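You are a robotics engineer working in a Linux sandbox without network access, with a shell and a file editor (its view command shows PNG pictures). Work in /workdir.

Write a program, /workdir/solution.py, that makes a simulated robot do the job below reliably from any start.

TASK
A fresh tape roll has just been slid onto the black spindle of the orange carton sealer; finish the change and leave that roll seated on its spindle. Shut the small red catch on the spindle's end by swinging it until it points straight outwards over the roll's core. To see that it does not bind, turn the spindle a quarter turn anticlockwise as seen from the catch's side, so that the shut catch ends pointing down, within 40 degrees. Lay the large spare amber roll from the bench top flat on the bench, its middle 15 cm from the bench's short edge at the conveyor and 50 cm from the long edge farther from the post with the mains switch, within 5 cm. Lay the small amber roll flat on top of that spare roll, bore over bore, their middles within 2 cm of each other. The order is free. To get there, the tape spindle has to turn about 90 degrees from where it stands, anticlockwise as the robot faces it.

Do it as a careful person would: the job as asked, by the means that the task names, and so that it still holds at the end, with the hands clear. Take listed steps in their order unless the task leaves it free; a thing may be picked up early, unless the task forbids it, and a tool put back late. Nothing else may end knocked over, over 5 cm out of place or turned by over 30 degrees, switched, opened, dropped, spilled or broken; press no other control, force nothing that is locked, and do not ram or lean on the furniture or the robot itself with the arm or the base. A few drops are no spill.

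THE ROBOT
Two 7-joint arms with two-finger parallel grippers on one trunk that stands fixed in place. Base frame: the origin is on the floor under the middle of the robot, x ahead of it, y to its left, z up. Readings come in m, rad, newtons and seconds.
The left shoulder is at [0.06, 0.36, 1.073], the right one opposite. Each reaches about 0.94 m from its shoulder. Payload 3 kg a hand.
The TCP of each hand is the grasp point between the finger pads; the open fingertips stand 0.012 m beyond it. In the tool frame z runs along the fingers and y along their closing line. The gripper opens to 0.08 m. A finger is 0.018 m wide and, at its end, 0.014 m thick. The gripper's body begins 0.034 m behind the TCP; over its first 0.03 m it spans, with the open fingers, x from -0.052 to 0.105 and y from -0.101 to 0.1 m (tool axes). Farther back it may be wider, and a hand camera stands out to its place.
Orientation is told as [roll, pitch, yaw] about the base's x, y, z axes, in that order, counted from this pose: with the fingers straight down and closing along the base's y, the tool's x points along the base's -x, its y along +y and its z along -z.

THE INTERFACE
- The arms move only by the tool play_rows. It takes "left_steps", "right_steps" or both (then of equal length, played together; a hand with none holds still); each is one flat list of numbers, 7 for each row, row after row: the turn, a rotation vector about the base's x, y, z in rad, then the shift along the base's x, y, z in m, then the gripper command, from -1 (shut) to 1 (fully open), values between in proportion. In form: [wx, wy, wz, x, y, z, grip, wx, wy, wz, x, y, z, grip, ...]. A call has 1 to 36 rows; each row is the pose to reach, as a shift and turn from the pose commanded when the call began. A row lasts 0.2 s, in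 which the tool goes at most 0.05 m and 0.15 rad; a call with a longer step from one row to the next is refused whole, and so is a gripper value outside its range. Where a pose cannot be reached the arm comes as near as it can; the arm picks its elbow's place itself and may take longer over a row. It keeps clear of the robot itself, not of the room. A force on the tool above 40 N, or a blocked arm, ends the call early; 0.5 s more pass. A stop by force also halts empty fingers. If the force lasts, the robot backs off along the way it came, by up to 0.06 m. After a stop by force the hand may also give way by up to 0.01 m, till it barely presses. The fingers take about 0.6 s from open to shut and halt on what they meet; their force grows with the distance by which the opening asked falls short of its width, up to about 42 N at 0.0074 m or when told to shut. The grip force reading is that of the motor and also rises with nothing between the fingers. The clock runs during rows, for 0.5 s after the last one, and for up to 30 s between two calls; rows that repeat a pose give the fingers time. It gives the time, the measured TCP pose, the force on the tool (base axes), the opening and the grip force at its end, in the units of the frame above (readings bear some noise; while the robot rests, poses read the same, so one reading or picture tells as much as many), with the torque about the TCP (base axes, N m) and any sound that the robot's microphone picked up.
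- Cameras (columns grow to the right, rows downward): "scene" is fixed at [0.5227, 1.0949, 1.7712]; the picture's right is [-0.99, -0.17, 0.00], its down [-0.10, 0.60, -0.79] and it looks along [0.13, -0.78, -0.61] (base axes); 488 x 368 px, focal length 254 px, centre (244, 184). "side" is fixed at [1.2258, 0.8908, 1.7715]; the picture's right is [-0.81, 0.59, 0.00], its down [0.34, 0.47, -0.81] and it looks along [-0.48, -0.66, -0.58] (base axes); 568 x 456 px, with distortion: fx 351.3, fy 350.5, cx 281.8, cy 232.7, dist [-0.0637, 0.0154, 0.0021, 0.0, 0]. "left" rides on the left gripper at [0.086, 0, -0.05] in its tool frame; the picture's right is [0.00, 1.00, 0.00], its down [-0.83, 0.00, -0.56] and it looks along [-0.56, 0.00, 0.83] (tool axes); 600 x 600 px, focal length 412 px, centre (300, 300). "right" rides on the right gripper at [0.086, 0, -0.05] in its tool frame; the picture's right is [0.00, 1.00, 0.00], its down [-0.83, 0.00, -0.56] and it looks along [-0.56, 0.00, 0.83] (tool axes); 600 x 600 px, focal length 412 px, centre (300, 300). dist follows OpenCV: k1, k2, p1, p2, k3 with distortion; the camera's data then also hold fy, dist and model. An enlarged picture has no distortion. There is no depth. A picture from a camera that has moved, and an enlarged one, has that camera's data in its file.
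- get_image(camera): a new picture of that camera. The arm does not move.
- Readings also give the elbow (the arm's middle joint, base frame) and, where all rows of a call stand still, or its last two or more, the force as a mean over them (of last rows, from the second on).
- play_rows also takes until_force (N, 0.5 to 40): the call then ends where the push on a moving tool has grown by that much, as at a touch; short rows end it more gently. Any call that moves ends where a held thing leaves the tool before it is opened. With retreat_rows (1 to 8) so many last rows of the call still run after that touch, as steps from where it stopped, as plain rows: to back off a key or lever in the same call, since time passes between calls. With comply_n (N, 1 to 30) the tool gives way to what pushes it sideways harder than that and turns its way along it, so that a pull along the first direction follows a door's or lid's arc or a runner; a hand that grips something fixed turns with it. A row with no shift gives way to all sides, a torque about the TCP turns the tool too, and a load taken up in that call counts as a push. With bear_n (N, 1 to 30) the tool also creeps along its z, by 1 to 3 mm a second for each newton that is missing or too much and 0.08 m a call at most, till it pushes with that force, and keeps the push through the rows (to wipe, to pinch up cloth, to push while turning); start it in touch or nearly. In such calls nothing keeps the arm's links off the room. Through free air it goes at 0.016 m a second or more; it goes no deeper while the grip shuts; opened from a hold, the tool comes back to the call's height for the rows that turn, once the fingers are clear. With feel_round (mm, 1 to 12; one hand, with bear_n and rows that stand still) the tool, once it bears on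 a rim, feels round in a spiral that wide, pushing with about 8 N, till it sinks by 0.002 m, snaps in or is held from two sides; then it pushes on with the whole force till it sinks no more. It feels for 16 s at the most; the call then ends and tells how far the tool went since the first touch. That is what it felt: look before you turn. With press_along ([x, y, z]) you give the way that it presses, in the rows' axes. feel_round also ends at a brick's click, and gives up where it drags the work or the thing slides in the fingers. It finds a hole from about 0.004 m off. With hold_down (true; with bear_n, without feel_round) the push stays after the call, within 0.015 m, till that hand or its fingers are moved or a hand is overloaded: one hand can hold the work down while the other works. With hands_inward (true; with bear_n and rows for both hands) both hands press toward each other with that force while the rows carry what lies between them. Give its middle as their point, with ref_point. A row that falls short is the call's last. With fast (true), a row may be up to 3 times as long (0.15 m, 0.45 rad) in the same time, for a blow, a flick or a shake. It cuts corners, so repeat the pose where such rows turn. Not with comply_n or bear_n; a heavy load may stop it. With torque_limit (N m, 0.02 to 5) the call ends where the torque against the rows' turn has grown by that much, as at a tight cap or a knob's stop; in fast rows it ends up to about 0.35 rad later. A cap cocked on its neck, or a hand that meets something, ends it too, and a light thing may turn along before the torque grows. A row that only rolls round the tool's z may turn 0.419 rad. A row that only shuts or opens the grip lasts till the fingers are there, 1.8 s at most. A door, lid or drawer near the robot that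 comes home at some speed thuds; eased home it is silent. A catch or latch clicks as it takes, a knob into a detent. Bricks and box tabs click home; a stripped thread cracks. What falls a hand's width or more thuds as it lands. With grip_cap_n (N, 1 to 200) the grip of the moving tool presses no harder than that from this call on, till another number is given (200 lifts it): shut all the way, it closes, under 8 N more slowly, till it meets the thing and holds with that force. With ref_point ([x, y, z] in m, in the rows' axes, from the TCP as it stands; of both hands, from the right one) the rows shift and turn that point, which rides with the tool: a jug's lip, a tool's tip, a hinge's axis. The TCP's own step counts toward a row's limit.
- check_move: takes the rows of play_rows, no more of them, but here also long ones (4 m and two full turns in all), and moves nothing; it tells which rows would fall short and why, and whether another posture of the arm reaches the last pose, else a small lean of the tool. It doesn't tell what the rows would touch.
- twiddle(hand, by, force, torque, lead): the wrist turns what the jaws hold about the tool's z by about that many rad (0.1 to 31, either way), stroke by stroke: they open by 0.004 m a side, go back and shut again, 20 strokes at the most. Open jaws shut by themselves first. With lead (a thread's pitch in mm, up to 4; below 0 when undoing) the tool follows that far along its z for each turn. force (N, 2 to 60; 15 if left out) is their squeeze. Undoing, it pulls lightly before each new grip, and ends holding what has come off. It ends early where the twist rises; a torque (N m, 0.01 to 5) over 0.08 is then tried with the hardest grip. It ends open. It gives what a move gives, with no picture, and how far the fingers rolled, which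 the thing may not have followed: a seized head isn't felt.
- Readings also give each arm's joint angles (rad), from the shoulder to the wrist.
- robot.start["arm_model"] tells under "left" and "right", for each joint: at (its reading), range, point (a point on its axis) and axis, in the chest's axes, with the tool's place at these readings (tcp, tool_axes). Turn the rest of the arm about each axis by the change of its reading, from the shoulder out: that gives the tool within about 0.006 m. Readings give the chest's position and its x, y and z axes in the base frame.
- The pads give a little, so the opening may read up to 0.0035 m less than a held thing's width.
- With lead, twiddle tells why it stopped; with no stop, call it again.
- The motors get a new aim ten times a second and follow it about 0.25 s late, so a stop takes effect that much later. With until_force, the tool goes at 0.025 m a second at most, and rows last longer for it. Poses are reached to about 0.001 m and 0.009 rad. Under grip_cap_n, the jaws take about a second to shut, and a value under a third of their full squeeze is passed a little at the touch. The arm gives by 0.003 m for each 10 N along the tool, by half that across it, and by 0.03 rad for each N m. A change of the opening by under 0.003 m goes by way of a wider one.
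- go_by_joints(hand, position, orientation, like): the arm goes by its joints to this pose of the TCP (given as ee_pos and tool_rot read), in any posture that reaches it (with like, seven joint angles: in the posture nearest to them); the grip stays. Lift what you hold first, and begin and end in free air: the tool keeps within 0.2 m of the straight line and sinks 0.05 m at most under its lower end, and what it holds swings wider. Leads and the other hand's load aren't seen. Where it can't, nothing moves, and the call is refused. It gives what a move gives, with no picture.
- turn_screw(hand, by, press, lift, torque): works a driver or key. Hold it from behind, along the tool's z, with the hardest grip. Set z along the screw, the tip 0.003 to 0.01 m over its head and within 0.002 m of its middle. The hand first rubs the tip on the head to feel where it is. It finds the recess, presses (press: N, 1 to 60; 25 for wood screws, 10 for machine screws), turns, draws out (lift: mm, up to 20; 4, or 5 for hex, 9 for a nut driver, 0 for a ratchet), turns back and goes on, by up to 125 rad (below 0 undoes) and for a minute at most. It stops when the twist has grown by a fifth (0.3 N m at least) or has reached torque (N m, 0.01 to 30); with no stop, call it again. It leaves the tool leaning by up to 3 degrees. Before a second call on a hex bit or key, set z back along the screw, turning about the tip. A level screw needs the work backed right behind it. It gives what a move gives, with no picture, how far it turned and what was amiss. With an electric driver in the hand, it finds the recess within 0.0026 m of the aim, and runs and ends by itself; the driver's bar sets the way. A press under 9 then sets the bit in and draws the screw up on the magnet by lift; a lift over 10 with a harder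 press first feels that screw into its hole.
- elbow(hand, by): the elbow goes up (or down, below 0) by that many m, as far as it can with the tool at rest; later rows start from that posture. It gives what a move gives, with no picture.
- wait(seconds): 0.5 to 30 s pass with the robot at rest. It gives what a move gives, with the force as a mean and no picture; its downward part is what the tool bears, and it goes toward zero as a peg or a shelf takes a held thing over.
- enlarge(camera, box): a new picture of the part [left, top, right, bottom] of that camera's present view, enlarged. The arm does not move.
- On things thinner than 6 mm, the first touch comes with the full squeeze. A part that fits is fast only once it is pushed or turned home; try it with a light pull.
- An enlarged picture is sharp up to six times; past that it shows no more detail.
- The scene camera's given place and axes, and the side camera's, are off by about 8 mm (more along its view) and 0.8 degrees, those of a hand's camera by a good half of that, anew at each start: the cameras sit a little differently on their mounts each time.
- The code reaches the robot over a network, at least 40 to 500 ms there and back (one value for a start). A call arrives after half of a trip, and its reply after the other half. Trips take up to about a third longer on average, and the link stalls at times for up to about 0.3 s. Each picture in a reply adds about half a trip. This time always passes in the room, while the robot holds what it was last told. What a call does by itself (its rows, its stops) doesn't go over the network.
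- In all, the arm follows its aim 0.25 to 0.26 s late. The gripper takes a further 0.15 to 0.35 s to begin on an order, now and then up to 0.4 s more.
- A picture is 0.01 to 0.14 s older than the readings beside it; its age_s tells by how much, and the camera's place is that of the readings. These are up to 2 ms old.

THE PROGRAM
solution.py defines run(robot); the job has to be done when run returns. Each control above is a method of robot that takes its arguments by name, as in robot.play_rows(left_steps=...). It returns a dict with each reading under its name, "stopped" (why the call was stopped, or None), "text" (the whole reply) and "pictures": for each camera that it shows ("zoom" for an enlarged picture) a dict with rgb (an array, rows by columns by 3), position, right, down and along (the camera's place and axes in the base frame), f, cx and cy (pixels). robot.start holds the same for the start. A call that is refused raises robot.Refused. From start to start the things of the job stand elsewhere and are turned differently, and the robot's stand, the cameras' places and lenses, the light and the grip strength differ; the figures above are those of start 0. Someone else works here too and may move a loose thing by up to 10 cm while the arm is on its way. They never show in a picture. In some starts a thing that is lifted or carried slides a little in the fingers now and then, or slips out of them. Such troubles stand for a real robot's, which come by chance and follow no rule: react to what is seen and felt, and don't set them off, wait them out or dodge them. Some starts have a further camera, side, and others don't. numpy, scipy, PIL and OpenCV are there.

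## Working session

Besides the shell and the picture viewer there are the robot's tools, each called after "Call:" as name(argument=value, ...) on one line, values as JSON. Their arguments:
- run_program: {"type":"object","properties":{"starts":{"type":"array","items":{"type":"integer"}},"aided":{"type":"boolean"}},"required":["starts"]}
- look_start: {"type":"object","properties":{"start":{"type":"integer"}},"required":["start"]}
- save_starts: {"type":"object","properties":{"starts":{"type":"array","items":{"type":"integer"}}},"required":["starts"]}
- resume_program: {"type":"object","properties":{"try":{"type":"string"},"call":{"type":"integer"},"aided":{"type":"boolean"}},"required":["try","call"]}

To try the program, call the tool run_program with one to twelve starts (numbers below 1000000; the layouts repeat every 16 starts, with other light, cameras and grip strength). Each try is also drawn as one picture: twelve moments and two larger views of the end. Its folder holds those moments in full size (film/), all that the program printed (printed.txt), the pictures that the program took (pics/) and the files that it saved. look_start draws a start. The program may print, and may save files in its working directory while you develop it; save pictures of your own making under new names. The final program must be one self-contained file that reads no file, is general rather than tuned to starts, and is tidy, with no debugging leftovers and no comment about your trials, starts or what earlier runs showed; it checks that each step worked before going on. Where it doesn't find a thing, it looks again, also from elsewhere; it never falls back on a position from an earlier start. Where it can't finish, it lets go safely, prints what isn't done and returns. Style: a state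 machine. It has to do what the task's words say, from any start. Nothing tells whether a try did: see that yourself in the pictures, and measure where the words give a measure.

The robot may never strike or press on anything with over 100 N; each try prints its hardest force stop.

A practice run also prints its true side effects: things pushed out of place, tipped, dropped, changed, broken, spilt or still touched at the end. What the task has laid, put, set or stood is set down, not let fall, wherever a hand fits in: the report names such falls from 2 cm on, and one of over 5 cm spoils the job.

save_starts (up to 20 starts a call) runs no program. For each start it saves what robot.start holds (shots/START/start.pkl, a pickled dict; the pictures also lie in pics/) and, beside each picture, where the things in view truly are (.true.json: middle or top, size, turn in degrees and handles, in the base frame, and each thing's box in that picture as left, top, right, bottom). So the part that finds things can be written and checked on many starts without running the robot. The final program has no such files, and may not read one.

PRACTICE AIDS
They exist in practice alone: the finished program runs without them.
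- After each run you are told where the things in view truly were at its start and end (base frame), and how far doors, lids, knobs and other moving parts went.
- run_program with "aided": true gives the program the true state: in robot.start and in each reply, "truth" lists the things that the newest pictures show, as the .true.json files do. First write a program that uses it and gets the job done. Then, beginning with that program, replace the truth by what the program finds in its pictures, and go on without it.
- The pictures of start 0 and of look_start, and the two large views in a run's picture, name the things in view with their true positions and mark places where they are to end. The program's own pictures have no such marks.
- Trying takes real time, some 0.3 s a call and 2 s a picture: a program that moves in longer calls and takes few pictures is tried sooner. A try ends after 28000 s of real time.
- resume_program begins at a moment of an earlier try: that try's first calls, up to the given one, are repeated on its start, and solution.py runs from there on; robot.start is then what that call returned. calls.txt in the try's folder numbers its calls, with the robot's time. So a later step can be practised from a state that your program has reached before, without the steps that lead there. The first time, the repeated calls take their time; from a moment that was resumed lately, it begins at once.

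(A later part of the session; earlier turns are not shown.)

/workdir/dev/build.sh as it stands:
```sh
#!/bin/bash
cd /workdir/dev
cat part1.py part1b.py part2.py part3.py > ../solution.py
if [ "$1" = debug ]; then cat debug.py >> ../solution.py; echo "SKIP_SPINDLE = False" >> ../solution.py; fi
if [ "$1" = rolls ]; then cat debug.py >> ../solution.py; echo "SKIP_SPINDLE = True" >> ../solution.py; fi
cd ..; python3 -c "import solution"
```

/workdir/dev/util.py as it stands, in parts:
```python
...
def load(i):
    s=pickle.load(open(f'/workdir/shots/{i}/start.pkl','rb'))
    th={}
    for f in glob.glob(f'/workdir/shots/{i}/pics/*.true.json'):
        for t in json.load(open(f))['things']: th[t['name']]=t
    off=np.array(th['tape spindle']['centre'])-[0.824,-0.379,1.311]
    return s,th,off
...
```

```bash
cd /workdir && cat dev/part3.py && cat dev/debug.py && dev/build.sh debug
```

```text
# ------------------------------------------------------------------------- the job on the bench

def face_frame(normal, inward):
    side = unit(np.cross(inward, normal))
    return np.column_stack([side, np.cross(normal, side), normal])


def wall_hold(roll, lean=25 * DEG):
    """A roll's upper face in the tool frame when the fingers hold its wall, one in the bore."""
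    normal = np.array([np.sin(lean), 0.0, -np.cos(lean)])
    return Face(roll, (roll.radius + BORE_RADIUS) / 2 * LEFT + GRIP_DEPTH * normal, normal)


def hand_pose(face, side, hold):
    """The pose of a hand that has this hold on the face, at the side that this angle names."""
    axes = face_frame(face.normal, -heading(side)) @ face_frame(hold.normal, LEFT).T
    return face.centre - axes @ hold.centre, axes


def viewing_axes(side, lean):
    return hand_pose(Face(LARGE, UP, UP), side, wall_hold(LARGE, lean))[1]


def crowding(room, wanted):
    """A cost that grows quickly as the room falls short of what is wanted."""
    return (np.maximum(wanted - room, 0) / 0.005) ** 2


def apart(points, others):
    return norm((points - others)[..., :2])


def level_grid(middle, span, step):
    ticks = np.arange(-span, span + step / 2, step)
    return middle + np.array([(x, y, 0) for x in ticks for y in ticks])


class RollJob(StateMachine):
    """Lay the large spare roll at its place on the bench and the small roll on top of it."""

    LOOKOUTS = np.array([(0.42, 0.2, 0.23), (0.47, 0.1, 0.3), (0.37, 0.3, 0.3)])
    LOOKING_DOWN = FINGERS_DOWN @ turn(-0.05 * LEFT)
    ELBOW_UP = [-0.2, -0.3, -0.2, 1.8, 0.0, 1.6, -0.4]
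    ELBOW_OUT = [-1.4, 0.8, 1.1, 2.3, -1.5, 0.9, -1.6]  # Keeps the wrist bent at a near roll.
    EASY_SIDE = 135 * DEG
    ABOVE_ALL = 0.22
    ABOVE_ROLL = 0.045
    LIFT = 0.02

    def __init__(self, arm):
        super().__init__(arm)
        self.bench = None
        self.faces = {}
        self.roll = self.side = self.hold = None
        self.at_roll = False
        self.way, self.target, self.stops = [], None, 0
        self.tried_sides = []

    def lookouts(self):
        """Views of the whole work area, from one place after another."""
        for lookout in self.LOOKOUTS:
            self.arm.go(self.arm.shoulder + lookout, self.LOOKING_DOWN)
            yield self.arm.look()

    def begin(self):
        """Find the large roll, at whatever height the bench has."""
        for view in self.lookouts():
            planes = view.origin + np.outer(np.arange(0.4, 0.8, 0.03), -UP) + 0.3 * AHEAD
            face = find_large_face(view, UP, planes, 0.45)
            if face:
                self.faces[LARGE] = face
                return self.measure_roll
        raise Setback("the large roll is not in sight")

    def measure_roll(self):
        face = self.faces[LARGE]
        self.faces[LARGE] = self.arm.measure(face, [
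            (face.centre + aside * LEFT, viewing_axes(side * DEG, lean * DEG), distance)
            for side, lean, distance, aside in ((300, 0, 0.36, 0.05), (250, 10, 0.45, 0.1),
                                                (200, 0, 0.36, 0.05), (115, 10, 0.3, 0.0),
                                                (135, 25, 0.38, 0.08))], 0.8)._replace(normal=UP)
        return self.measure_bench

    def measure_bench(self):
        for view in self.lookouts():
            self.bench = self.locate(view) and find_bench(view, list(self.faces.values()))
            if self.bench:
                return self.choose_move
        raise Setback("the rolls and the bench's edges are not seen well")

    def locate(self, view):
        """Note where both rolls lie; False if the view doesn't show that."""
        large = find_spare_roll(view, self.faces[LARGE].centre, 0.4)
        small = large and (find_small_roll(view, large) or find_leaning_roll(view, large))
        if small:
            self.faces = {LARGE: large, SMALL: small}
        return bool(small)

    def inspect(self):
        """Look where the rolls lie now."""
        large, small = self.faces[LARGE].centre, self.faces[SMALL].centre
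        axes = viewing_axes(self.EASY_SIDE, 25 * DEG)
        for target, distance in (((large + small) / 2, 0.34 + apart(large, small) / 2),
                                 (large, 0.55)):
            if self.locate(self.arm.look_at(target, axes, distance)):
                return self.choose_move
        if any(self.locate(view) for view in self.lookouts()):
            return self.choose_move
        raise Setback("the two rolls are not both seen")

    def choose_move(self):
        """Choose which roll goes where next; the small one is put aside if it is in the way."""
        large, small = self.faces[LARGE], self.faces[SMALL]
        top = self.within_reach(self.bench.goal + ROLL_WIDTH * UP, wall_hold(SMALL),
                                Arm.EASY_STRETCH)
        goal = top - ROLL_WIDTH * UP
        stacked = small.centre[2] > large.centre[2] + ROLL_WIDTH / 4
        if apart(large.centre, goal) < 0.018 and apart(large.centre, self.bench.goal) < 0.035:
            if stacked and apart(small.centre, large.centre) < 0.01:
                return None
            self.roll, self.target = SMALL, large.centre + ROLL_WIDTH * UP
        elif not stacked and self.way_round(large, goal, small):
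            self.roll, self.target = LARGE, goal
        else:
            self.roll, self.target = SMALL, self.parking_place()
        self.way = self.plan_way(stacked)
        self.side = self.best_side()
        return self.approach

    def within_reach(self, point, hold, stretch=Arm.MOST_STRETCH):
        """The point, drawn towards the robot until a roll with this hold can be brought there."""
        inward = unit((self.arm.shoulder - point) * [1, 1, 0])
        for place in point + np.outer(np.arange(0, 0.15, 0.002), inward):
            pose = hand_pose(Face(hold.roll, place, UP), self.EASY_SIDE, hold)
            if self.arm.stretch(*pose) < stretch:
                return place
        raise Setback(f"the {hold.roll.name} cannot be brought near its place")

    def other_face(self):
        return self.faces[SMALL if self.roll is LARGE else LARGE]

    def way_round(self, face, end, other):
        """Two legs to the end that keep off the edges, the clutter and the other roll, or None."""
        start, radius = face.centre, face.roll.radius
        corners = level_grid((start + end) / 2, 0.2, 0.02)
        shares = np.linspace(0, 1, 25)[:, None, None]
        ways = np.vstack([start + shares * (corners - start), corners + shares * (end - corners)])
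        room = apart(ways, other.centre) - other.roll.radius - radius
        cost = (1 + crowding(room, 0.03) + crowding(self.bench.from_edges(ways) - radius, 0.025)
                + crowding(self.bench.from_clutter(ways), 0.17) / 10)
        best = (cost[1:] * norm(np.diff(ways, axis=0))).sum(axis=0).argmin()
        if room[:, best].min() < min(0.015, room[0, best] - 0.002):
            return None
        return [corners[best], end]

    def parking_place(self):
        """A free place for the small roll, out of the large roll's way."""
        places = level_grid(self.bench.goal, 0.4, 0.02)
        lane = np.linspace(self.faces[LARGE].centre, self.bench.goal, 20)[:, None]
        axes = viewing_axes(self.EASY_SIDE, 25 * DEG)
        stretch = np.array([self.arm.stretch(place, axes) for place in places])
        cost = (apart(places, self.faces[SMALL].centre) + crowding(-stretch, -Arm.EASY_STRETCH)
                + crowding(apart(places, lane).min(axis=0) - LARGE.radius - SMALL.radius, 0.05)
                + crowding(self.bench.from_edges(places) - SMALL.radius, 0.05)
                + crowding(self.bench.from_clutter(places), 0.17))
        return places[cost.argmin()]

    def plan_way(self, stacked):
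        """The points that the roll's face is carried through, each a little above its support."""
        face, other = self.faces[self.roll], self.other_face()
        on_top = np.append(self.target[:2], other.centre[2] + ROLL_WIDTH)
        if stacked:
            way = [on_top]
        elif self.target[2] < other.centre[2] + ROLL_WIDTH / 2:
            way = self.way_round(face, self.target, other) or [on_top]
        else:
            beside = LARGE.radius + SMALL.radius + 0.025
            way = [on_top]
            if apart(face.centre, other.centre) > beside + 0.02:
                way.insert(0, other.centre + beside * unit(face.centre - other.centre))
        return [point + self.LIFT * UP for point in way]

    def best_side(self):
        """The side from which to take the roll: in reach, with the hand upright, with room for
        finger and hand, and away from sides that have just been tried in vain."""
        face, other, hold = self.faces[self.roll], self.other_face(), wall_hold(self.roll)
        bearing = np.arctan2(*(face.centre - self.arm.shoulder)[1::-1])

        def cost(side):
            position, axes = hand_pose(face, side, hold)
            finger = position - (self.roll.opening / 2 + 0.007) * axes[:, 1]
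            hand = position + HAND_OUTLINE @ axes.T
            beside_other = face.centre[2] < other.centre[2] + ROLL_WIDTH / 2
            return (abs(side - self.EASY_SIDE) + 5 * axes[2, 2]
                    + sum(abs(side - tried) < 20 * DEG for tried in self.tried_sides)
                    + crowding(-self.arm.stretch(position, axes), -Arm.EASY_STRETCH)
                    + crowding(self.bench.from_edges(finger), 0.025)
                    + crowding(apart(finger, other.centre) - other.roll.radius, 0.03) * beside_other
                    + crowding(self.bench.from_clutter(hand).min(), 0.05) / 4
                    + crowding(self.bench.from_short_edge(hand).min(), 0.0)
                    + crowding(hand[:, 2].min() - self.bench.goal[2], 0.03))

        return min(bearing + np.arange(80, 361, 5) * DEG, key=cost)

    def see_roll(self, tolerance):
        """Check that the chosen roll still lies where it was, and note its exact place."""
        known = self.faces[self.roll]
        parts = ["rim" if self.roll is LARGE else "core"]
        face, quality = fit_face(self.arm.look(), known, 2, parts)
        if quality < 0.65 or norm(face.centre - known.centre) > tolerance:
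            raise Setback(f"the {self.roll.name} is not where it was")
        self.faces[self.roll] = face

    def grip_pose(self, height=0.0):
        position, axes = hand_pose(self.faces[self.roll], self.side, wall_hold(self.roll))
        return position + height * self.faces[self.roll].normal, axes

    def approach(self):
        """Come down over the roll, looking again on the way in case it has been moved."""
        self.tried_sides.append(self.side)
        self.arm.change_posture(*self.grip_pose(self.ABOVE_ALL), self.ELBOW_OUT)
        self.see_roll(0.012)
        self.arm.opening = self.roll.opening
        self.arm.go(*self.grip_pose(self.ABOVE_ROLL), guard=8)
        self.see_roll(0.012)
        return self.grip

    def grip(self):
        """Lower one finger into the bore and the other outside, and close them on the wall."""
        self.at_roll = True
        self.arm.go(*self.grip_pose(0.032), guard=5)
        self.arm.go(*self.grip_pose(), guard=5)
        self.see_roll(0.006)
        wall = self.roll.radius - BORE_RADIUS
        self.arm.shut_fingers((wall + 0.005, wall, 0.0))
        self.hold, self.stops = wall_hold(self.roll), 0
        return self.carry

    def held_face(self):
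        return Face(self.roll, self.arm.position + self.arm.axes @ self.hold.centre,
                    self.arm.axes @ self.hold.normal)

    def see_hold(self):
        """See how the roll sits in the fingers now; gives the view and the roll's face."""
        arm = self.arm
        if abs(arm.gap - (self.roll.radius - BORE_RADIUS)) > 0.007:
            raise Setback(f"the {self.roll.name} is not in the fingers")
        view = arm.look()
        freedoms = 5 if self.roll is LARGE else 4  # Only the heavy roll can sag between the pads.
        hold, quality = fit_face(view.of_held_thing(arm.position, arm.axes), self.hold, freedoms)
        if quality < 0.45 or hold.centre @ hold.normal < GRIP_DEPTH / 4:
            raise Setback(f"the {self.roll.name} has shifted in the fingers")
        self.hold = hold
        return view, self.held_face()

    def carry(self):
        """One step of the way: level the roll at the next point's height, or travel there."""
        view, face = self.see_hold()
        if not self.way:
            return self.set_down if self.over_target(view, face) else self.carry
        point, start_side = self.way[0], self.side
        travel = abs(point[2] - face.centre[2]) < 0.006 and face.normal[2] > np.cos(5 * DEG)
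        end = point if travel else np.append(face.centre[:2], point[2])
        shift = self.within_reach(end, self.hold) - face.centre
        swing = (self.EASY_SIDE - start_side) * travel

        def path(share):
            normal = unit(face.normal + share * (UP - face.normal))
            return hand_pose(Face(self.roll, face.centre + share * shift, normal),
                             start_side + share * swing, self.hold)

        arrived = self.arm.follow(path, norm(shift) + abs(swing) * norm(self.hold.centre),
                                  abs(swing) + norm(UP - face.normal), 10 if travel else 25)
        self.side += wrap(np.arctan2(*-self.arm.axes[1::-1, 1]) - self.side)
        self.stops += not arrived
        if self.stops > 3:
            raise Setback(f"the {self.roll.name} keeps meeting something")
        if arrived and travel:
            self.way.pop(0)
        return self.carry

    def over_target(self, view, face):
        """Whether the roll hangs over where it is to lie; if not, the way leads on to there."""
        if self.target[2] > self.faces[LARGE].centre[2] + ROLL_WIDTH / 2:
            large = find_spare_roll(view, self.faces[LARGE].centre, 0.12)
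            if not large:
                raise Setback("the large roll is not under the small one")
            self.faces[LARGE], self.target = large, large.centre + ROLL_WIDTH * UP
        above = self.within_reach(self.target + self.LIFT * UP, self.hold)
        if apart(face.centre, above) > 0.004 or face.normal[2] < np.cos(5 * DEG):
            self.way = [above]
        return not self.way

    def set_down(self):
        self.let_go()
        self.tried_sides = []
        return self.inspect

    def let_go(self):
        """Set down what is held where it lies firm, open the fingers and rise clear."""
        arm = self.arm
        if self.hold and arm.gap > 0.004:
            held, large = self.held_face().centre, self.faces[LARGE].centre
            if (self.roll is SMALL and held[2] > large[2] + ROLL_WIDTH
                    and 0.02 < apart(held, large) < LARGE.radius + SMALL.radius):
                above = self.within_reach(np.append(large[:2], held[2]), self.hold)
                arm.move(arm.position + above - held, guard=10)
            weight = max(-arm.force[2], 0)
            if not arm.move(arm.position - 0.1 * UP, guard=float(4 + 0.3 * weight)):
                arm.move(arm.position - (0.0005 + 0.0003 * max(-arm.force[2], 0)) * UP)
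            arm.set_fingers(self.roll.opening)
        if self.hold:
            place = np.append(self.held_face().centre[:2], self.bench.goal[2])
            self.faces[self.roll], self.hold = Face(self.roll, place, UP), None
        if self.at_roll:
            arm.go(arm.position + 0.04 * UP, guard=15)
            self.at_roll = False
        if self.bench:
            rise = self.bench.goal[2] + self.ABOVE_ALL - 0.02 - arm.position[2]
            with suppress(Setback):
                arm.go(arm.position + max(rise, 0) * UP)
        arm.opening = FULL_GAP

    def recover(self):
        """Let go, and bring the arm back to a free posture, however it has become bent."""
        self.let_go()
        self.arm.change_posture(self.arm.shoulder + self.LOOKOUTS[0], self.LOOKING_DOWN,
                                self.ELBOW_UP)
        return self.inspect if self.bench else self.begin


def run(robot):
    left, right = Arm(robot, "left"), Arm(robot, "right")
    try:
        for arm, outward in ((right, -0.02), (left, 0.09)):
            arm.go(arm.position + (arm.shoulder[1] + outward - arm.position[1]) * LEFT)
    except (Setback, robot.Refused) as setback:
        print(f"Nothing is done, as the hands do not get clear of the post: {setback}")
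        return
    if not SpindleJob(right).run():
        print("Not done: shutting the catch and turning the spindle until the catch points down.")
    if not RollJob(left).run():
        print("Not done: laying the large spare roll at its place with the small roll on top.")


# ---- development wrapper
_run = run
def run(robot):
    import pickle, traceback
    np.set_printoptions(precision=4, suppress=True, linewidth=220)
    log = open('log.txt', 'w')
    def say(*a):
        print(*a, file=log); log.flush()
    T = {}
    gi = robot.get_image
    class Proxy:
        def __getattr__(s, n): return getattr(robot, n)
        def get_image(s, **k):
            r = gi(**k)
            T.update({t['name']: t for t in r.get('truth', [])})
            if k['camera'] == 'left':
                say('      pic', [(t['name'][:5], t['centre'], t['tilt']) for t in r.get('truth', []) if t['name'] in ('spare machine tape roll', 'hand tape roll')])
            return r
        def go_by_joints(s, **k):
            try:
                r = robot.go_by_joints(**k)
            except robot.Refused as e:
                say('      JOINTS refused', e); raise
            h = k['hand']
            say('      JOINTS %s %.1f' % (h[0], r['time_s']), r[h + '_ee_pos'], 'q', r[h + '_joint angles'], 'elbow', r[h + '_elbow'], r['stopped'] or '')
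            open('replies.txt', 'a').write(r['text'] + '\n=====\n')
            return r
        def play_rows(s, **k):
            r = robot.play_rows(**k); h = 'left' if 'left_steps' in k else 'right'
            heard = [l for l in r['text'].split('\n') if l.startswith('heard')]
            say('      %s %.1f' % (h[0], r['time_s']), len(k[h + '_steps']) // 7, {a: b for a, b in k.items() if 'steps' not in a}, r[h + '_ee_pos'], 'F', r[h + '_ft_force'], 'M', r[h + '_moment'], 'gap', r[h + '_finger_gap'], 'q', r[h + '_joint angles'], (r['stopped'] or '')[:110], heard or '')
            open('replies.txt', 'a').write(r['text'] + '\n=====\n')
            return r
    def wrapstate(cls, name):
        f = getattr(cls, name)
        def g(self):
            say(name)
            try:
                return f(self)
            except Setback as e:
                say('   SETBACK', e); raise
            finally:
                if cls is RollJob:
                    say('   =', [(r.name[:5], (v.centre - 0.024 * v.normal).round(4).tolist(), round(float(np.degrees(np.arccos(min(1, v.normal[2])))), 1)) for r, v in {**self.faces, **({self.roll: self.held_face()} if self.hold else {})}.items()], 'side', self.side and round(self.side / DEG), 'hold', self.hold and ((self.hold.centre - wall_hold(self.roll).centre) * 1000).round(1), [w.round(3).tolist() for w in self.way] if name == 'choose_move' else '')
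                elif name == 'inspect' and self.spindle:
                    say('   =', self.face.centre, self.spindle.angle / DEG, self.spindle.opening / DEG)
        g.__name__ = name
        setattr(cls, name, g)
    for n in 'begin measure_roll measure_bench inspect choose_move approach grip carry set_down recover'.split(): wrapstate(RollJob, n)
    for n in 'begin find_roll measure_roll inspect shut_catch turn_spindle recover'.split(): wrapstate(SpindleJob, n)
    if SKIP_SPINDLE: SpindleJob.run = lambda self: True
    _run(Proxy())
```

Call:
run_program(starts=[8,24], aided=true)

```text
start 8: the program ran to its end; ended at 263 s after 119 calls; force stops 0; side effects: none; picture: runs/024_start8/film.png
truly, at the start (base frame, m): tape roll catch middle [0.775, -0.409, 1.318], turned to 100.0 degrees (shut 0.0, open 120.0); tape spindle middle [0.824, -0.429, 1.311], turned to 0.0 degrees (shut 0.0, open 360.0); spare machine tape roll middle [0.66, 0.484, 0.74], turned -35.0 degrees; hand tape roll middle [0.613, 0.731, 0.74], turned -135.0 degrees; mains isolator middle [0.267, 0.02, 1.125], turned to 45.0 degrees (shut -45.0, open 45.0)
truly, at the end (base frame, m): tape roll catch middle [0.775, -0.429, 1.281], turned to -0.0 degrees (shut 0.0, open 120.0); tape spindle middle [0.824, -0.429, 1.311], turned to 89.5 degrees (shut 0.0, open 360.0); spare machine tape roll middle [0.877, 0.418, 0.74], turned -37.0 degrees; hand tape roll middle [0.877, 0.418, 0.788], turned -134.0 degrees; large tape roll middle [0.823, -0.43, 1.309], turned 90.0 degrees; pressure wheel middle [0.676, -0.466, 0.946], turned to 0.0 degrees (shut 0.0, open 360.0); steel roller middle [0.804, 0.23, 0.691], turned to 0.0 degrees (shut 0.0, open 360.0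); pressure wheel middle [0.676, -0.586, 0.946], turned to 0.0 degrees (shut 0.0, open 360.0); steel roller middle [0.804, 0.165, 0.691], turned to 0.0 degrees (shut 0.0, open 360.0)
truly, parts that move: tape roll catch turns from 0 (shut) to 120 (open) degrees: 100 at the start, 0 to 100.5 on the way, -0 at the end; tape spindle turns from 0 (shut) to 360 (open) degrees: 0 at the start, 0 to 89.5 on the way, 89.5 at the end; mains isolator turns from -45 (shut) to 45 (open) degrees: 45 at the start, 45 to 45 on the way, 45 at the end; pressure wheel turns from 0 (shut) to 360 (open) degrees: 0 at the start, 0 to 0 on the way, 0 at the end; pressure wheel turns from 0 (shut) to 360 (open) degrees: 0 at the start, 0 to 0 on the way, 0 at the end; sprung roller arm slides from 0 (shut) to 20 (open) mm: -0 at the start, -0 to -0 on the way, -0 at the end; tape applying roller turns from 0 (shut) to 360 (open) degrees: 0 at the start, 0 to 0 on the way, 0 at the end; pressure wheel turns from 0 (shut) to 360 (open) degrees: 0 at the start, 0 to 0 on the way, 0 at the end

start 24: the program ran to its end; ended at 247 s after 117 calls; force stops 0; side effects: none; picture: runs/024_start24/film.png
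truly, at the start (base frame, m): tape roll catch middle [0.775, -0.409, 1.318], turned to 100.0 degrees (shut 0.0, open 120.0); tape spindle middle [0.824, -0.429, 1.311], turned to 0.0 degrees (shut 0.0, open 360.0); spare machine tape roll middle [0.66, 0.484, 0.74], turned -35.0 degrees; hand tape roll middle [0.613, 0.731, 0.74], turned -135.0 degrees; mains isolator middle [0.267, 0.02, 1.125], turned to 45.0 degrees (shut -45.0, open 45.0)
truly, at the end (base frame, m): tape roll catch middle [0.775, -0.429, 1.281], turned to -0.0 degrees (shut 0.0, open 120.0); tape spindle middle [0.824, -0.429, 1.311], turned to 89.6 degrees (shut 0.0, open 360.0); spare machine tape roll middle [0.879, 0.417, 0.74], turned -36.0 degrees; hand tape roll middle [0.879, 0.415, 0.788], turned -132.0 degrees; large tape roll middle [0.823, -0.43, 1.309], turned 90.0 degrees; pressure wheel middle [0.676, -0.466, 0.946], turned to 0.0 degrees (shut 0.0, open 360.0); steel roller middle [0.804, 0.23, 0.691], turned to 0.0 degrees (shut 0.0, open 360.0); tape applying roller middle [0.819, -0.546, 0.976], turned to 0.0 degrees (shut 0.0, open 360.0); pressure wheel middle [0.676, -0.586, 0.946], turned to 0.0 degrees (shut 0.0, open 360.0); steel roller middle [0.804, 0.165, 0.691], turned to 0.0 degrees (shut 0.0, open 360.0)
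truly, parts that move: tape roll catch turns from 0 (shut) to 120 (open) degrees: 100 at the start, 0 to 100.8 on the way, -0 at the end; tape spindle turns from 0 (shut) to 360 (open) degrees: 0 at the start, 0 to 89.6 on the way, 89.6 at the end; mains isolator turns from -45 (shut) to 45 (open) degrees: 45 at the start, 45 to 45 on the way, 45 at the end; pressure wheel turns from 0 (shut) to 360 (open) degrees: 0 at the start, 0 to 0 on the way, 0 at the end; pressure wheel turns from 0 (shut) to 360 (open) degrees: 0 at the start, 0 to 0 on the way, 0 at the end; tape applying roller turns from 0 (shut) to 360 (open) degrees: 0 at the start, 0 to 0 on the way, 0 at the end; sprung roller arm slides from 0 (shut) to 20 (open) mm: -0 at the start, -0 to -0 on the way, -0 at the end; pressure wheel turns from 0 (shut) to 360 (open) degrees: 0 at the start, 0 to 0 on the way, 0 at the end
```

```bash
cd /workdir && ls runs/024_start8 && grep -h -E "JOINTS|SETBACK" runs/024_start8/log.txt runs/024_start24/log.txt; cat runs/024_start8/printed.txt runs/024_start24/printed.txt; grep -E "^      r " runs/024_start8/log.txt | cut -c1-220 | head -50
```

```text
calls.txt
film
film.png
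log.txt
pics
printed.txt
replies.txt
solution.py
      JOINTS r 12.7 [0.56, -0.3804, 1.3128] q [0.733, -0.77, -0.717, 2.37, -2.517, 0.283, 2.056] elbow [-0.035, -0.5189, 1.3418] 
      JOINTS l 144.3 [0.608, 0.5315, 0.9703] q [1.496, -0.593, -1.712, 2.257, -1.293, 0.803, -1.724] elbow [0.1258, 0.5549, 1.3294] 
      JOINTS l 201.6 [0.5803, 0.7627, 0.9702] q [1.26, -1.211, -1.616, 1.984, -1.613, 1.112, -2.19] elbow [0.0465, 0.6676, 1.1815] 
      JOINTS r 9.3 [0.5606, -0.3798, 1.3135] q [1.011, -1.019, -0.888, 2.44, -2.351, 0.489, 1.646] elbow [-0.0151, -0.604, 1.2838] 
      JOINTS l 136.4 [0.6092, 0.5306, 0.9706] q [-1.634, 0.559, 1.408, 2.257, -1.264, 0.771, -1.735] elbow [0.1292, 0.5412, 1.3365] 
      JOINTS l 189.5 [0.5813, 0.7633, 0.9708] q [-1.784, 0.777, 1.246, 1.995, -1.269, 0.733, -2.244] elbow [0.0867, 0.6093, 1.2814] 
      r 3.1 12 {} [0.4718, -0.3801, 1.434] F [0.7, -0.8, 0.4] M [0.01, 0.01, 0.03] gap 0.0801 q [-1.44, 0.681, 2.274, 1.271, -0.656, 2.238, 0.515]  
      r 13.9 2 {} [0.5596, -0.38, 1.3135] F [0.1, -0.2, 0.2] M [0.02, 0.0, -0.04] gap 0.0801 q [0.773, -0.803, -0.744, 2.386, -2.527, 0.319, 2.037]  
      r 17.3 6 {} [0.6193, -0.453, 1.2462] F [0.0, 0.2, 0.3] M [-0.02, 0.0, 0.0] gap 0.0801 q [1.124, -0.939, -1.171, 2.283, -2.803, 0.367, 1.627]  
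      r 21.2 13 {} [0.6347, -0.3946, 1.3358] F [0.6, -0.4, -0.1] M [-0.01, 0.0, -0.02] gap 0.0801 q [0.707, -0.445, -0.574, 2.133, -1.421, 0.724, 0.419]  
      r 24.6 11 {} [0.6093, -0.3993, 1.3075] F [-0.6, 0.0, 0.5] M [0.01, 0.03, -0.01] gap 0.0801 q [0.546, -0.494, -0.436, 2.342, -2.091, 0.794, 0.426]  
      r 30.1 21 {} [0.6633, -0.4366, 1.344] F [0.3, -0.1, -0.2] M [0.04, 0.01, 0.04] gap 0.0801 q [0.99, -0.445, -1.018, 1.92, -2.868, 0.11, -0.476]  
      r 34.2 14 {} [0.611, -0.3676, 1.3429] F [0.0, 0.8, 0.4] M [0.02, 0.01, -0.01] gap 0.0801 q [0.627, -0.499, -0.606, 2.138, -2.642, 0.183, -1.813]  
      r 37.3 5 {} [0.6827, -0.4211, 1.3152] F [0.2, 0.7, 0.3] M [-0.03, 0.04, 0.01] gap 0.0801 q [1.412, -0.895, -1.255, 1.983, -2.866, 0.267, -1.998]  
      r 42.3 19 {} [0.6773, -0.4365, 1.3162] F [-0.5, 0.9, 1.4] M [-0.02, 0.0, 0.0] gap 0.0801 q [1.562, -1.433, -1.159, 2.171, -2.66, 0.752, -1.129]  
      r 45.6 8 {} [0.7141, -0.4071, 1.317] F [0.7, 0.3, -0.2] M [-0.04, 0.02, -0.01] gap 0.0222 q [1.6, -1.131, -1.255, 1.998, -2.491, 0.552, -1.546]  
      r 48.6 11 {'until_force': 5} [0.7624, -0.4094, 1.3164] F [-0.6, -0.2, -0.2] M [0.0, -0.01, 0.03] gap 0.0222 q [1.754, -1.124, -1.34, 1.822, -2.485, 0.517, -1.58]  
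      r 50.6 4 {} [0.7623, -0.4094, 1.3164] F [-1.3, -0.3, 0.3] M [-0.03, 0.02, -0.01] gap 0.0117 q [1.754, -1.124, -1.34, 1.824, -2.485, 0.517, -1.58]  
      r 52.2 4 {} [0.7623, -0.4094, 1.3164] F [-0.2, 0.4, -0.6] M [0.01, -0.02, 0.02] gap 0.0079 q [1.754, -1.124, -1.34, 1.824, -2.485, 0.517, -1.58]  
      r 54.3 4 {} [0.7622, -0.4086, 1.3165] F [0.7, 3.1, -0.3] M [0.05, 0.01, -0.02] gap 0.0059 q [1.754, -1.124, -1.34, 1.824, -2.485, 0.517, -1.578]  
      r 56.3 4 {} [0.7623, -0.4086, 1.3165] F [-1.9, 3.2, 0.2] M [0.06, 0.18, 0.0] gap 0.0058 q [1.754, -1.124, -1.34, 1.822, -2.485, 0.517, -1.578]  
      r 57.5 2 {} [0.7623, -0.4086, 1.3165] F [0.2, -0.2, 0.1] M [0.05, 0.2, 0.0] gap 0.0058 q [1.754, -1.124, -1.34, 1.824, -2.485, 0.518, -1.578]  
      r 62.1 19 {'until_force': 18} [0.7623, -0.4015, 1.3101] F [0.2, -0.5, -0.3] M [0.02, -0.05, 0.17] gap 0.0058 q [1.71, -0.569, -1.576, 1.724, -2.69, 0.251, -2.608]  ['heard: click']
      r 63.9 4 {} [0.7623, -0.4014, 1.3101] F [0.2, -0.9, 0.2] M [0.04, 0.03, -0.02] gap 0.022 q [1.71, -0.569, -1.576, 1.726, -2.69, 0.251, -2.608]  
      r 65.5 4 {} [0.703, -0.4007, 1.3111] F [0.9, -0.5, 0.7] M [0.02, -0.02, -0.01] gap 0.022 q [1.361, -0.562, -1.276, 1.937, -2.71, 0.276, -2.552]  
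      r 68.2 10 {} [0.6794, -0.4215, 1.3148] F [0.7, -0.1, -0.5] M [0.0, -0.01, 0.06] gap 0.0799 q [1.443, -1.028, -1.246, 2.023, -2.751, 0.323, -2.236]  
      r 73.3 19 {} [0.6787, -0.4368, 1.3169] F [-1.3, -0.9, -0.3] M [0.03, -0.02, -0.01] gap 0.0799 q [1.557, -1.41, -1.164, 2.166, -2.676, 0.744, -1.096]  
      r 77.1 11 {} [0.7132, -0.4008, 1.3087] F [0.6, -0.6, 0.0] M [-0.03, 0.01, 0.02] gap 0.0219 q [1.695, -1.401, -1.192, 2.056, -2.508, 0.717, -0.443]  
      r 80.0 11 {'until_force': 5} [0.7639, -0.4011, 1.3103] F [0.3, 0.0, -0.5] M [0.0, 0.0, 0.0] gap 0.0219 q [1.836, -1.389, -1.241, 1.873, -2.524, 0.674, -0.48]  
      r 82.0 4 {} [0.7639, -0.4013, 1.3102] F [-0.5, -0.8, 0.3] M [0.0, 0.0, -0.03] gap 0.012 q [1.836, -1.393, -1.241, 1.873, -2.539, 0.67, -0.473]  
      r 83.6 4 {} [0.7639, -0.4013, 1.3102] F [0.3, 0.4, -0.4] M [0.0, 0.0, -0.01] gap 0.0079 q [1.836, -1.393, -1.241, 1.873, -2.539, 0.67, -0.473]  
      r 87.0 4 {} [0.7641, -0.4013, 1.3095] F [-1.4, 0.4, -8.0] M [0.05, 0.07, 0.01] gap 0.0065 q [1.834, -1.391, -1.241, 1.874, -2.532, 0.672, -0.473]  
      r 89.0 4 {} [0.7641, -0.4013, 1.3096] F [-1.1, 0.5, -5.0] M [0.34, -0.03, -0.07] gap 0.0061 q [1.836, -1.395, -1.239, 1.874, -2.531, 0.675, -0.466]  
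      r 91.0 2 {} [0.7641, -0.4013, 1.3094] F [0.2, 1.0, -0.5] M [0.14, 0.0, -0.02] gap 0.0061 q [1.836, -1.393, -1.241, 1.874, -2.532, 0.674, -0.468]  
      r 95.2 17 {'until_force': 18} [0.7641, -0.429, 1.2825] F [1.3, -0.2, 4.3] M [0.05, -0.22, -0.05] gap 0.0061 q [1.696, -0.845, -1.504, 1.782, -2.683, 0.339, -1.283]  
      r 97.7 4 {} [0.7641, -0.4291, 1.2825] F [0.1, 0.4, 0.1] M [0.01, -0.02, 0.0] gap 0.0221 q [1.696, -0.843, -1.504, 1.782, -2.681, 0.337, -1.283]  
      r 99.2 4 {} [0.705, -0.4279, 1.2812] F [-0.2, -0.1, -0.2] M [0.03, -0.02, -0.01] gap 0.0221 q [1.454, -0.84, -1.333, 1.998, -2.695, 0.372, -1.232]  
      r 102.5 12 {} [0.6784, -0.4219, 1.3161] F [-0.6, -0.1, 0.0] M [-0.02, 0.01, 0.02] gap 0.0801 q [1.443, -1.033, -1.246, 2.021, -2.74, 0.318, -2.251]  
      r 107.5 19 {} [0.6806, -0.4371, 1.3159] F [-0.6, -0.5, 0.1] M [0.01, 0.0, -0.01] gap 0.0801 q [1.562, -1.412, -1.168, 2.159, -2.674, 0.737, -1.1]  
```

View /workdir/runs/024_start8/film.png

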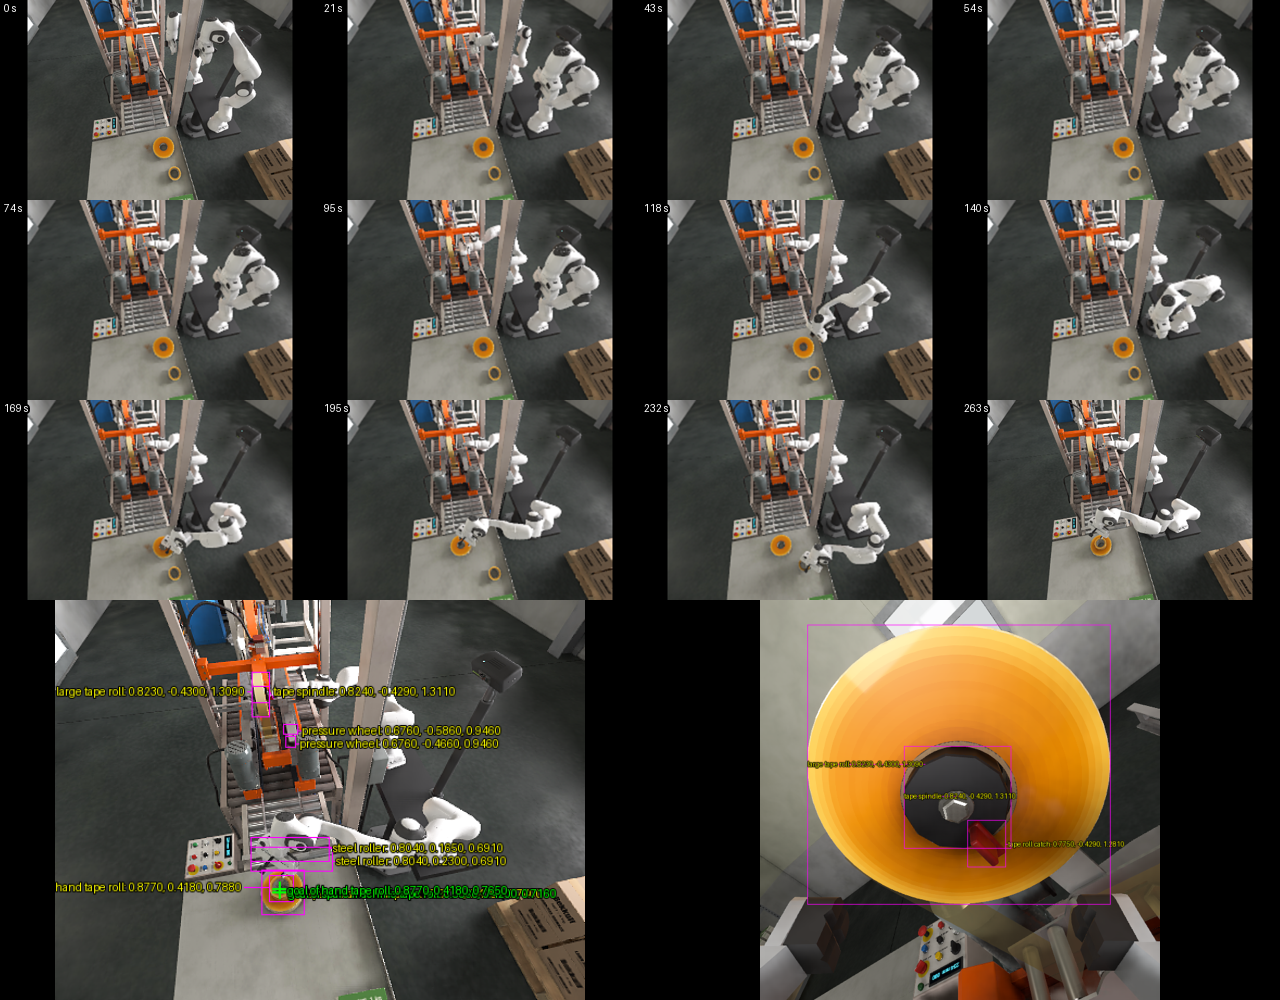

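```bash
cd /workdir && head -8 runs/024_start8/calls.txt | cut -c1-400; echo; head -6 runs/024_start24/calls.txt | cut -c1-400; head -5 runs/024_start24/log.txt | cut -c1-250;  head -5 runs/024_start8/log.txt | cut -c1-250; head -8 runs/023_start8/log.txt | cut -c1-300; awk 'BEGIN{RS="=====\n"} NR==3' runs/024_start8/replies.txt
```

```text
1 3.1 s play_rows
2 6.7 s play_rows
3 12.7 s go_by_joints
4 13.9 s play_rows
5 14.2 s get_image
6 17.3 s play_rows
7 17.6 s get_image
8 21.2 s play_rows

1 2.9 s play_rows
2 5.5 s play_rows
3 9.3 s go_by_joints
4 10.4 s play_rows
5 10.6 s get_image
6 13.9 s play_rows
      r 2.9 11 {} [0.3086, -0.3804, 1.4738] F [-0.3, 0.2, -0.4] M [-0.01, 0.0, -0.03] gap 0.0801 q [0.344, -0.578, -0.182, 1.482, -0.124, 2.225, 0.113]  
      l 5.5 10 {} [0.4303, 0.4514, 1.4339] F [0.4, -0.3, 0.2] M [-0.01, 0.0, -0.02] gap 0.0801 q [0.03, -0.312, -0.188, 1.422, -0.065, 2.025, -0.176]  
begin
      JOINTS r 9.3 [0.5606, -0.3798, 1.3135] q [1.011, -1.019, -0.888, 2.44, -2.351, 0.489, 1.646] elbow [-0.0151, -0.604, 1.2838] 
find_roll
      r 3.1 12 {} [0.4718, -0.3801, 1.434] F [0.7, -0.8, 0.4] M [0.01, 0.01, 0.03] gap 0.0801 q [-1.44, 0.681, 2.274, 1.271, -0.656, 2.238, 0.515]  
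      l 6.7 14 {} [0.3091, 0.4512, 1.4826] F [0.7, -0.3, 0.9] M [0.04, 0.06, 0.0] gap 0.0799 q [0.433, -0.562, -0.342, 1.396, -0.234, 2.267, -0.01]  
begin
      JOINTS r 12.7 [0.56, -0.3804, 1.3128] q [0.733, -0.77, -0.717, 2.37, -2.517, 0.283, 2.056] elbow [-0.035, -0.5189, 1.3418] 
find_roll
      r 3.3 12 {} [0.4716, -0.3805, 1.4342] F [0.6, -0.9, 0.5] M [0.01, 0.0, 0.03] gap 0.0801 q [-1.442, 0.681, 2.274, 1.271, -0.658, 2.239, 0.513]  
      l 6.9 14 {} [0.309, 0.4509, 1.4824] F [0.6, -0.3, 0.9] M [0.03, 0.06, 0.0] gap 0.0799 q [0.433, -0.564, -0.34, 1.398, -0.234, 2.267, -0.01]  
begin
      JOINTS r 10.5 [0.6346, -0.2342, 1.3792] q [-0.34, -0.093, 0.855, 1.801, -1.443, 1.449, 1.04] elbow [0.106, -0.3149, 1.3939] stopped (right hand): the arm was blocked; the commanded pose is now the measured one
   SETBACK the right arm was stopped on its way
recover
begin
      JOINTS r 11.7 [0.6342, -0.2367, 1.3804] q [-0.344, -0.105, 0.85, 1.81, -1.443, 1.435, 1.044] elbow [0.1013, -0.3121, 1.3913] stopped (right hand): the arm was blocked; the commanded pose is now the measured one
time_s: 12.7
left_ee_pos: [0.3092, 0.4507, 1.4829]
left_tool_rot: [0.0, 0.0, 0.0]
left_ft_force: [-0.3, -0.1, -0.4]
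left_moment: [0.01, 0.02, 0.02]
left_finger_gap: 0.0799
left_finger_force: 0.0
left_joint angles: [0.433, -0.562, -0.34, 1.396, -0.234, 2.267, -0.01]
left_elbow: [-0.0223, 0.4289, 1.3821]
right_ee_pos: [0.56, -0.3804, 1.3128]
right_tool_rot: [-0.056, -1.55, 0.054]
right_ft_force: [-0.6, -0.7, 0.6]
right_moment: [-0.01, 0.03, -0.05]
right_finger_gap: 0.0801
right_finger_force: 0.0
right_joint angles: [0.733, -0.77, -0.717, 2.37, -2.517, 0.283, 2.056]
right_elbow: [-0.035, -0.5189, 1.3418]
chest position: [-0.0001, -0.0002, 1.073]
chest axes: [[1.0, 0.0, 0.0001], [0.0, 1.0, 0.0002], [-0.0001, -0.0002, 1.0]]
```

```bash
cd /workdir && ls shots | head -50; python3 - <<'E'
import pickle,glob,numpy as np
np.set_printoptions(precision=2,suppress=True,linewidth=200)
for d in sorted(glob.glob('shots/*/start.pkl'), key=lambda s:int(s.split('/')[1])):
    s=pickle.load(open(d,'rb'))
    print(d.split('/')[1], np.array(s['right_ee_pos']), np.array(s['right_joint angles']), np.array(s['left_ee_pos']), np.array(s['left_joint angles']))
E
```

```text
0
1
10
11
12
13
14
15
16
17
18
19
2
20
21
22
23
24
25
26
27
28
29
3
30
31
32
33
34
35
4
5
6
7
8
9
0 [ 0.38 -0.16  1.43] [ 0.33 -0.34  0.15  1.45  0.06  2.03  0.5 ] [0.42 0.24 1.43] [ 0.1  -0.3   0.16  1.41  0.05  2.02  0.28]
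1 [ 0.3  -0.55  1.43] [-0.55 -0.51 -0.06  1.59 -0.03  2.06 -0.62] [0.3  0.15 1.46] [ 0.45 -0.42  0.15  1.42  0.07  2.14  0.63]
2 [ 0.32 -0.1   1.47] [ 0.57 -0.25  0.14  1.23  0.04  2.16  0.74] [0.53 0.18 1.43] [ 0.3   0.15  0.08  0.88 -0.02  2.11  0.38]
3 [ 0.29 -0.56  1.43] [-0.5  -0.51 -0.11  1.59 -0.06  2.06 -0.62] [0.31 0.13 1.43] [ 0.5  -0.43  0.15  1.52  0.07  2.04  0.67]
4 [ 0.3  -0.55  1.45] [-0.45 -0.47 -0.12  1.49 -0.06  2.12 -0.59] [0.42 0.23 1.43] [ 0.11 -0.3   0.15  1.41  0.05  2.02  0.28]
5 [ 0.32 -0.12  1.43] [ 0.52 -0.39  0.15  1.5   0.07  2.04  0.69] [0.43 0.23 1.43] [ 0.21 -0.28  0.09  1.4   0.03  2.02  0.31]
6 [ 0.39 -0.14  1.43] [ 0.46 -0.26  0.1   1.38  0.03  2.02  0.57] [0.42 0.25 1.43] [ 0.11 -0.33  0.13  1.44  0.05  2.03  0.26]
7 [ 0.32 -0.1   1.43] [ 0.57 -0.36  0.14  1.47  0.05  2.03  0.72] [0.31 0.13 1.43] [ 0.55 -0.42  0.12  1.52  0.06  2.04  0.68]
8 [ 0.47 -0.11  1.43] [-0.63  0.33  1.64  1.   -0.39  2.13  0.79] [0.31 0.13 1.48] [ 0.5  -0.29  0.16  1.23  0.06  2.2   0.69]
9 [ 0.32 -0.11  1.45] [ 0.57 -0.32  0.14  1.37  0.05  2.09  0.72] [0.45 0.18 1.46] [ 0.32 -0.07  0.1   1.08  0.01  2.13  0.42]
10 [ 0.32 -0.11  1.46] [ 0.42 -0.32  0.23  1.32  0.08  2.13  0.68] [0.34 0.23 1.47] [ 0.15 -0.43  0.16  1.4   0.08  2.16  0.34]
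11 [ 0.3  -0.55  1.43] [-0.44 -0.52 -0.13  1.59 -0.07  2.06 -0.59] [0.44 0.21 1.43] [ 0.19 -0.22  0.15  1.34  0.04  2.02  0.35]
12 [ 0.3  -0.14  1.49] [ 0.58 -0.31  0.09  1.23  0.04  2.22  0.69] [0.37 0.18 1.43] [ 0.24 -0.39  0.18  1.49  0.07  2.04  0.44]
13 [ 0.31 -0.12  1.47] [ 0.44 -0.33  0.2   1.33  0.08  2.13  0.68] [0.31 0.13 1.43] [ 0.5  -0.43  0.14  1.53  0.07  2.04  0.67]
14 [ 0.29 -0.56  1.43] [-0.46 -0.52 -0.13  1.59 -0.07  2.06 -0.61] [0.42 0.24 1.43] [ 0.12 -0.32  0.13  1.43  0.04  2.03  0.27]
15 [ 0.32 -0.11  1.46] [ 0.43 -0.31  0.23  1.32  0.08  2.12  0.69] [0.44 0.21 1.43] [ 0.18 -0.23  0.16  1.34  0.04  2.02  0.35]
16 [ 0.38 -0.16  1.43] [ 0.31 -0.32  0.18  1.43  0.06  2.03  0.5 ] [0.3  0.14 1.48] [ 0.51 -0.36  0.13  1.32  0.06  2.18  0.66]
17 [ 0.38 -0.15  1.43] [ 0.32 -0.31  0.18  1.42  0.06  2.03  0.51] [0.3  0.15 1.5 ] [ 0.49 -0.32  0.14  1.22  0.06  2.24  0.65]
18 [ 0.32 -0.1   1.43] [ 0.56 -0.34  0.15  1.45  0.06  2.03  0.73] [0.43 0.22 1.43] [ 0.13 -0.27  0.16  1.38  0.05  2.02  0.3 ]
19 [ 0.31 -0.13  1.48] [ 0.38 -0.32  0.22  1.25  0.09  2.2   0.65] [0.45 0.18 1.43] [ 0.29 -0.15  0.12  1.26  0.02  2.03  0.41]
20 [ 0.38 -0.15  1.43] [ 0.36 -0.3   0.15  1.42  0.05  2.02  0.53] [0.3  0.15 1.43] [ 0.43 -0.48  0.17  1.56  0.09  2.05  0.62]
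21 [ 0.3  -0.56  1.43] [-0.38 -0.52 -0.17  1.59 -0.09  2.06 -0.57] [0.44 0.21 1.43] [ 0.19 -0.22  0.15  1.33  0.04  2.02  0.35]
22 [ 0.39 -0.13  1.43] [ 0.4  -0.24  0.16  1.36  0.04  2.02  0.57] [0.42 0.24 1.43] [ 0.17 -0.3   0.11  1.42  0.04  2.02  0.29]
23 [ 0.32 -0.11  1.43] [ 0.55 -0.37  0.14  1.48  0.06  2.03  0.71] [0.35 0.21 1.47] [ 0.23 -0.39  0.14  1.39  0.06  2.14  0.39]
24 [ 0.31 -0.13  1.47] [ 0.41 -0.34  0.21  1.31  0.08  2.16  0.65] [0.43 0.23 1.43] [ 0.16 -0.27  0.13  1.39  0.04  2.02  0.31]
25 [ 0.32 -0.11  1.48] [ 0.63 -0.24  0.1   1.19  0.03  2.2   0.74] [0.42 0.24 1.43] [ 0.15 -0.3   0.12  1.42  0.04  2.02  0.28]
26 [ 0.32 -0.1   1.43] [ 0.55 -0.34  0.16  1.45  0.06  2.03  0.72] [0.45 0.29 1.43] [ 0.06 -0.27  0.09  1.38  0.02  2.02  0.15]
27 [ 0.47 -0.13  1.43] [ 0.41 -0.02  0.09  1.11  0.    2.05  0.51] [0.31 0.14 1.43] [ 0.45 -0.45  0.17  1.54  0.08  2.05  0.64]
28 [ 0.3  -0.56  1.43] [-0.47 -0.51 -0.12  1.59 -0.07  2.06 -0.61] [0.41 0.25 1.43] [ 0.12 -0.34  0.12  1.45  0.04  2.03  0.25]
29 [ 0.32 -0.1   1.43] [ 0.56 -0.34  0.15  1.45  0.06  2.03  0.73] [0.52 0.2  1.43] [ 0.28  0.1   0.07  0.96 -0.01  2.09  0.35]
30 [ 0.3  -0.15  1.48] [ 0.52 -0.35  0.12  1.31  0.05  2.18  0.67] [0.31 0.13 1.43] [ 0.47 -0.44  0.16  1.53  0.08  2.04  0.65]
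31 [ 0.32 -0.1   1.43] [ 0.55 -0.34  0.16  1.45  0.06  2.03  0.72] [0.31 0.13 1.46] [ 0.56 -0.36  0.11  1.37  0.05  2.13  0.69]
32 [ 0.31 -0.13  1.46] [ 0.59 -0.36  0.1   1.38  0.04  2.12  0.7 ] [0.3  0.15 1.46] [ 0.46 -0.42  0.15  1.43  0.07  2.12  0.63]
33 [ 0.3  -0.55  1.43] [-0.43 -0.51 -0.13  1.59 -0.07  2.06 -0.57] [0.31 0.13 1.47] [ 0.61 -0.35  0.08  1.35  0.03  2.14  0.7 ]
34 [ 0.29 -0.57  1.46] [-0.56 -0.46 -0.1   1.49 -0.05  2.12 -0.67] [0.53 0.19 1.43] [ 0.17  0.13  0.23  0.91 -0.04  2.1   0.38]
35 [ 0.32 -0.1   1.43] [ 0.57 -0.34  0.14  1.45  0.05  2.03  0.73] [0.37 0.18 1.43] [ 0.32 -0.38  0.13  1.48  0.06  2.03  0.47]
```

Call:
save_starts(starts=[200,201,202,203,204,205,206,207,208,209,210,211,212,213,214,215,216,217,218,219])

```text
shots/200: start.pkl, pics/000_scene.true.json, pics/000_right.true.json, pics/000_left.true.json, pics/000_side.true.json
shots/201: start.pkl, pics/000_scene.true.json, pics/000_right.true.json, pics/000_left.true.json, pics/000_side.true.json
shots/202: start.pkl, pics/000_scene.true.json, pics/000_right.true.json, pics/000_left.true.json, pics/000_side.true.json
shots/203: start.pkl, pics/000_scene.true.json, pics/000_right.true.json, pics/000_left.true.json, pics/000_side.true.json
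shots/204: start.pkl, pics/000_scene.true.json, pics/000_right.true.json, pics/000_left.true.json, pics/000_side.true.json
shots/205: start.pkl, pics/000_scene.true.json, pics/000_right.true.json, pics/000_left.true.json, pics/000_side.true.json
shots/206: start.pkl, pics/000_scene.true.json, pics/000_right.true.json, pics/000_left.true.json, pics/000_side.true.json
shots/207: start.pkl, pics/000_scene.true.json, pics/000_right.true.json, pics/000_left.true.json, pics/000_side.true.json
shots/208: start.pkl, pics/000_scene.true.json, pics/000_right.true.json, pics/000_left.true.json, pics/000_side.true.json
shots/209: start.pkl, pics/000_scene.true.json, pics/000_right.true.json, pics/000_left.true.json, pics/000_side.true.json
shots/210: start.pkl, pics/000_scene.true.json, pics/000_right.true.json, pics/000_left.true.json, pics/000_side.true.json
shots/211: start.pkl, pics/000_scene.true.json, pics/000_right.true.json, pics/000_left.true.json, pics/000_side.true.json
shots/212: start.pkl, pics/000_scene.true.json, pics/000_right.true.json, pics/000_left.true.json, pics/000_side.true.json
shots/213: start.pkl, pics/000_scene.true.json, pics/000_right.true.json, pics/000_left.true.json, pics/000_side.true.json
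shots/214: start.pkl, pics/000_scene.true.json, pics/000_right.true.json, pics/000_left.true.json, pics/000_side.true.json
shots/215: start.pkl, pics/000_scene.true.json, pics/000_right.true.json, pics/000_left.true.json, pics/000_side.true.json
shots/216: start.pkl, pics/000_scene.true.json, pics/000_right.true.json, pics/000_left.true.json, pics/000_side.true.json
shots/217: start.pkl, pics/000_scene.true.json, pics/000_right.true.json, pics/000_left.true.json, pics/000_side.true.json
shots/218: start.pkl, pics/000_scene.true.json, pics/000_right.true.json, pics/000_left.true.json, pics/000_side.true.json
shots/219: start.pkl, pics/000_scene.true.json, pics/000_right.true.json, pics/000_left.true.json, pics/000_side.true.json
```

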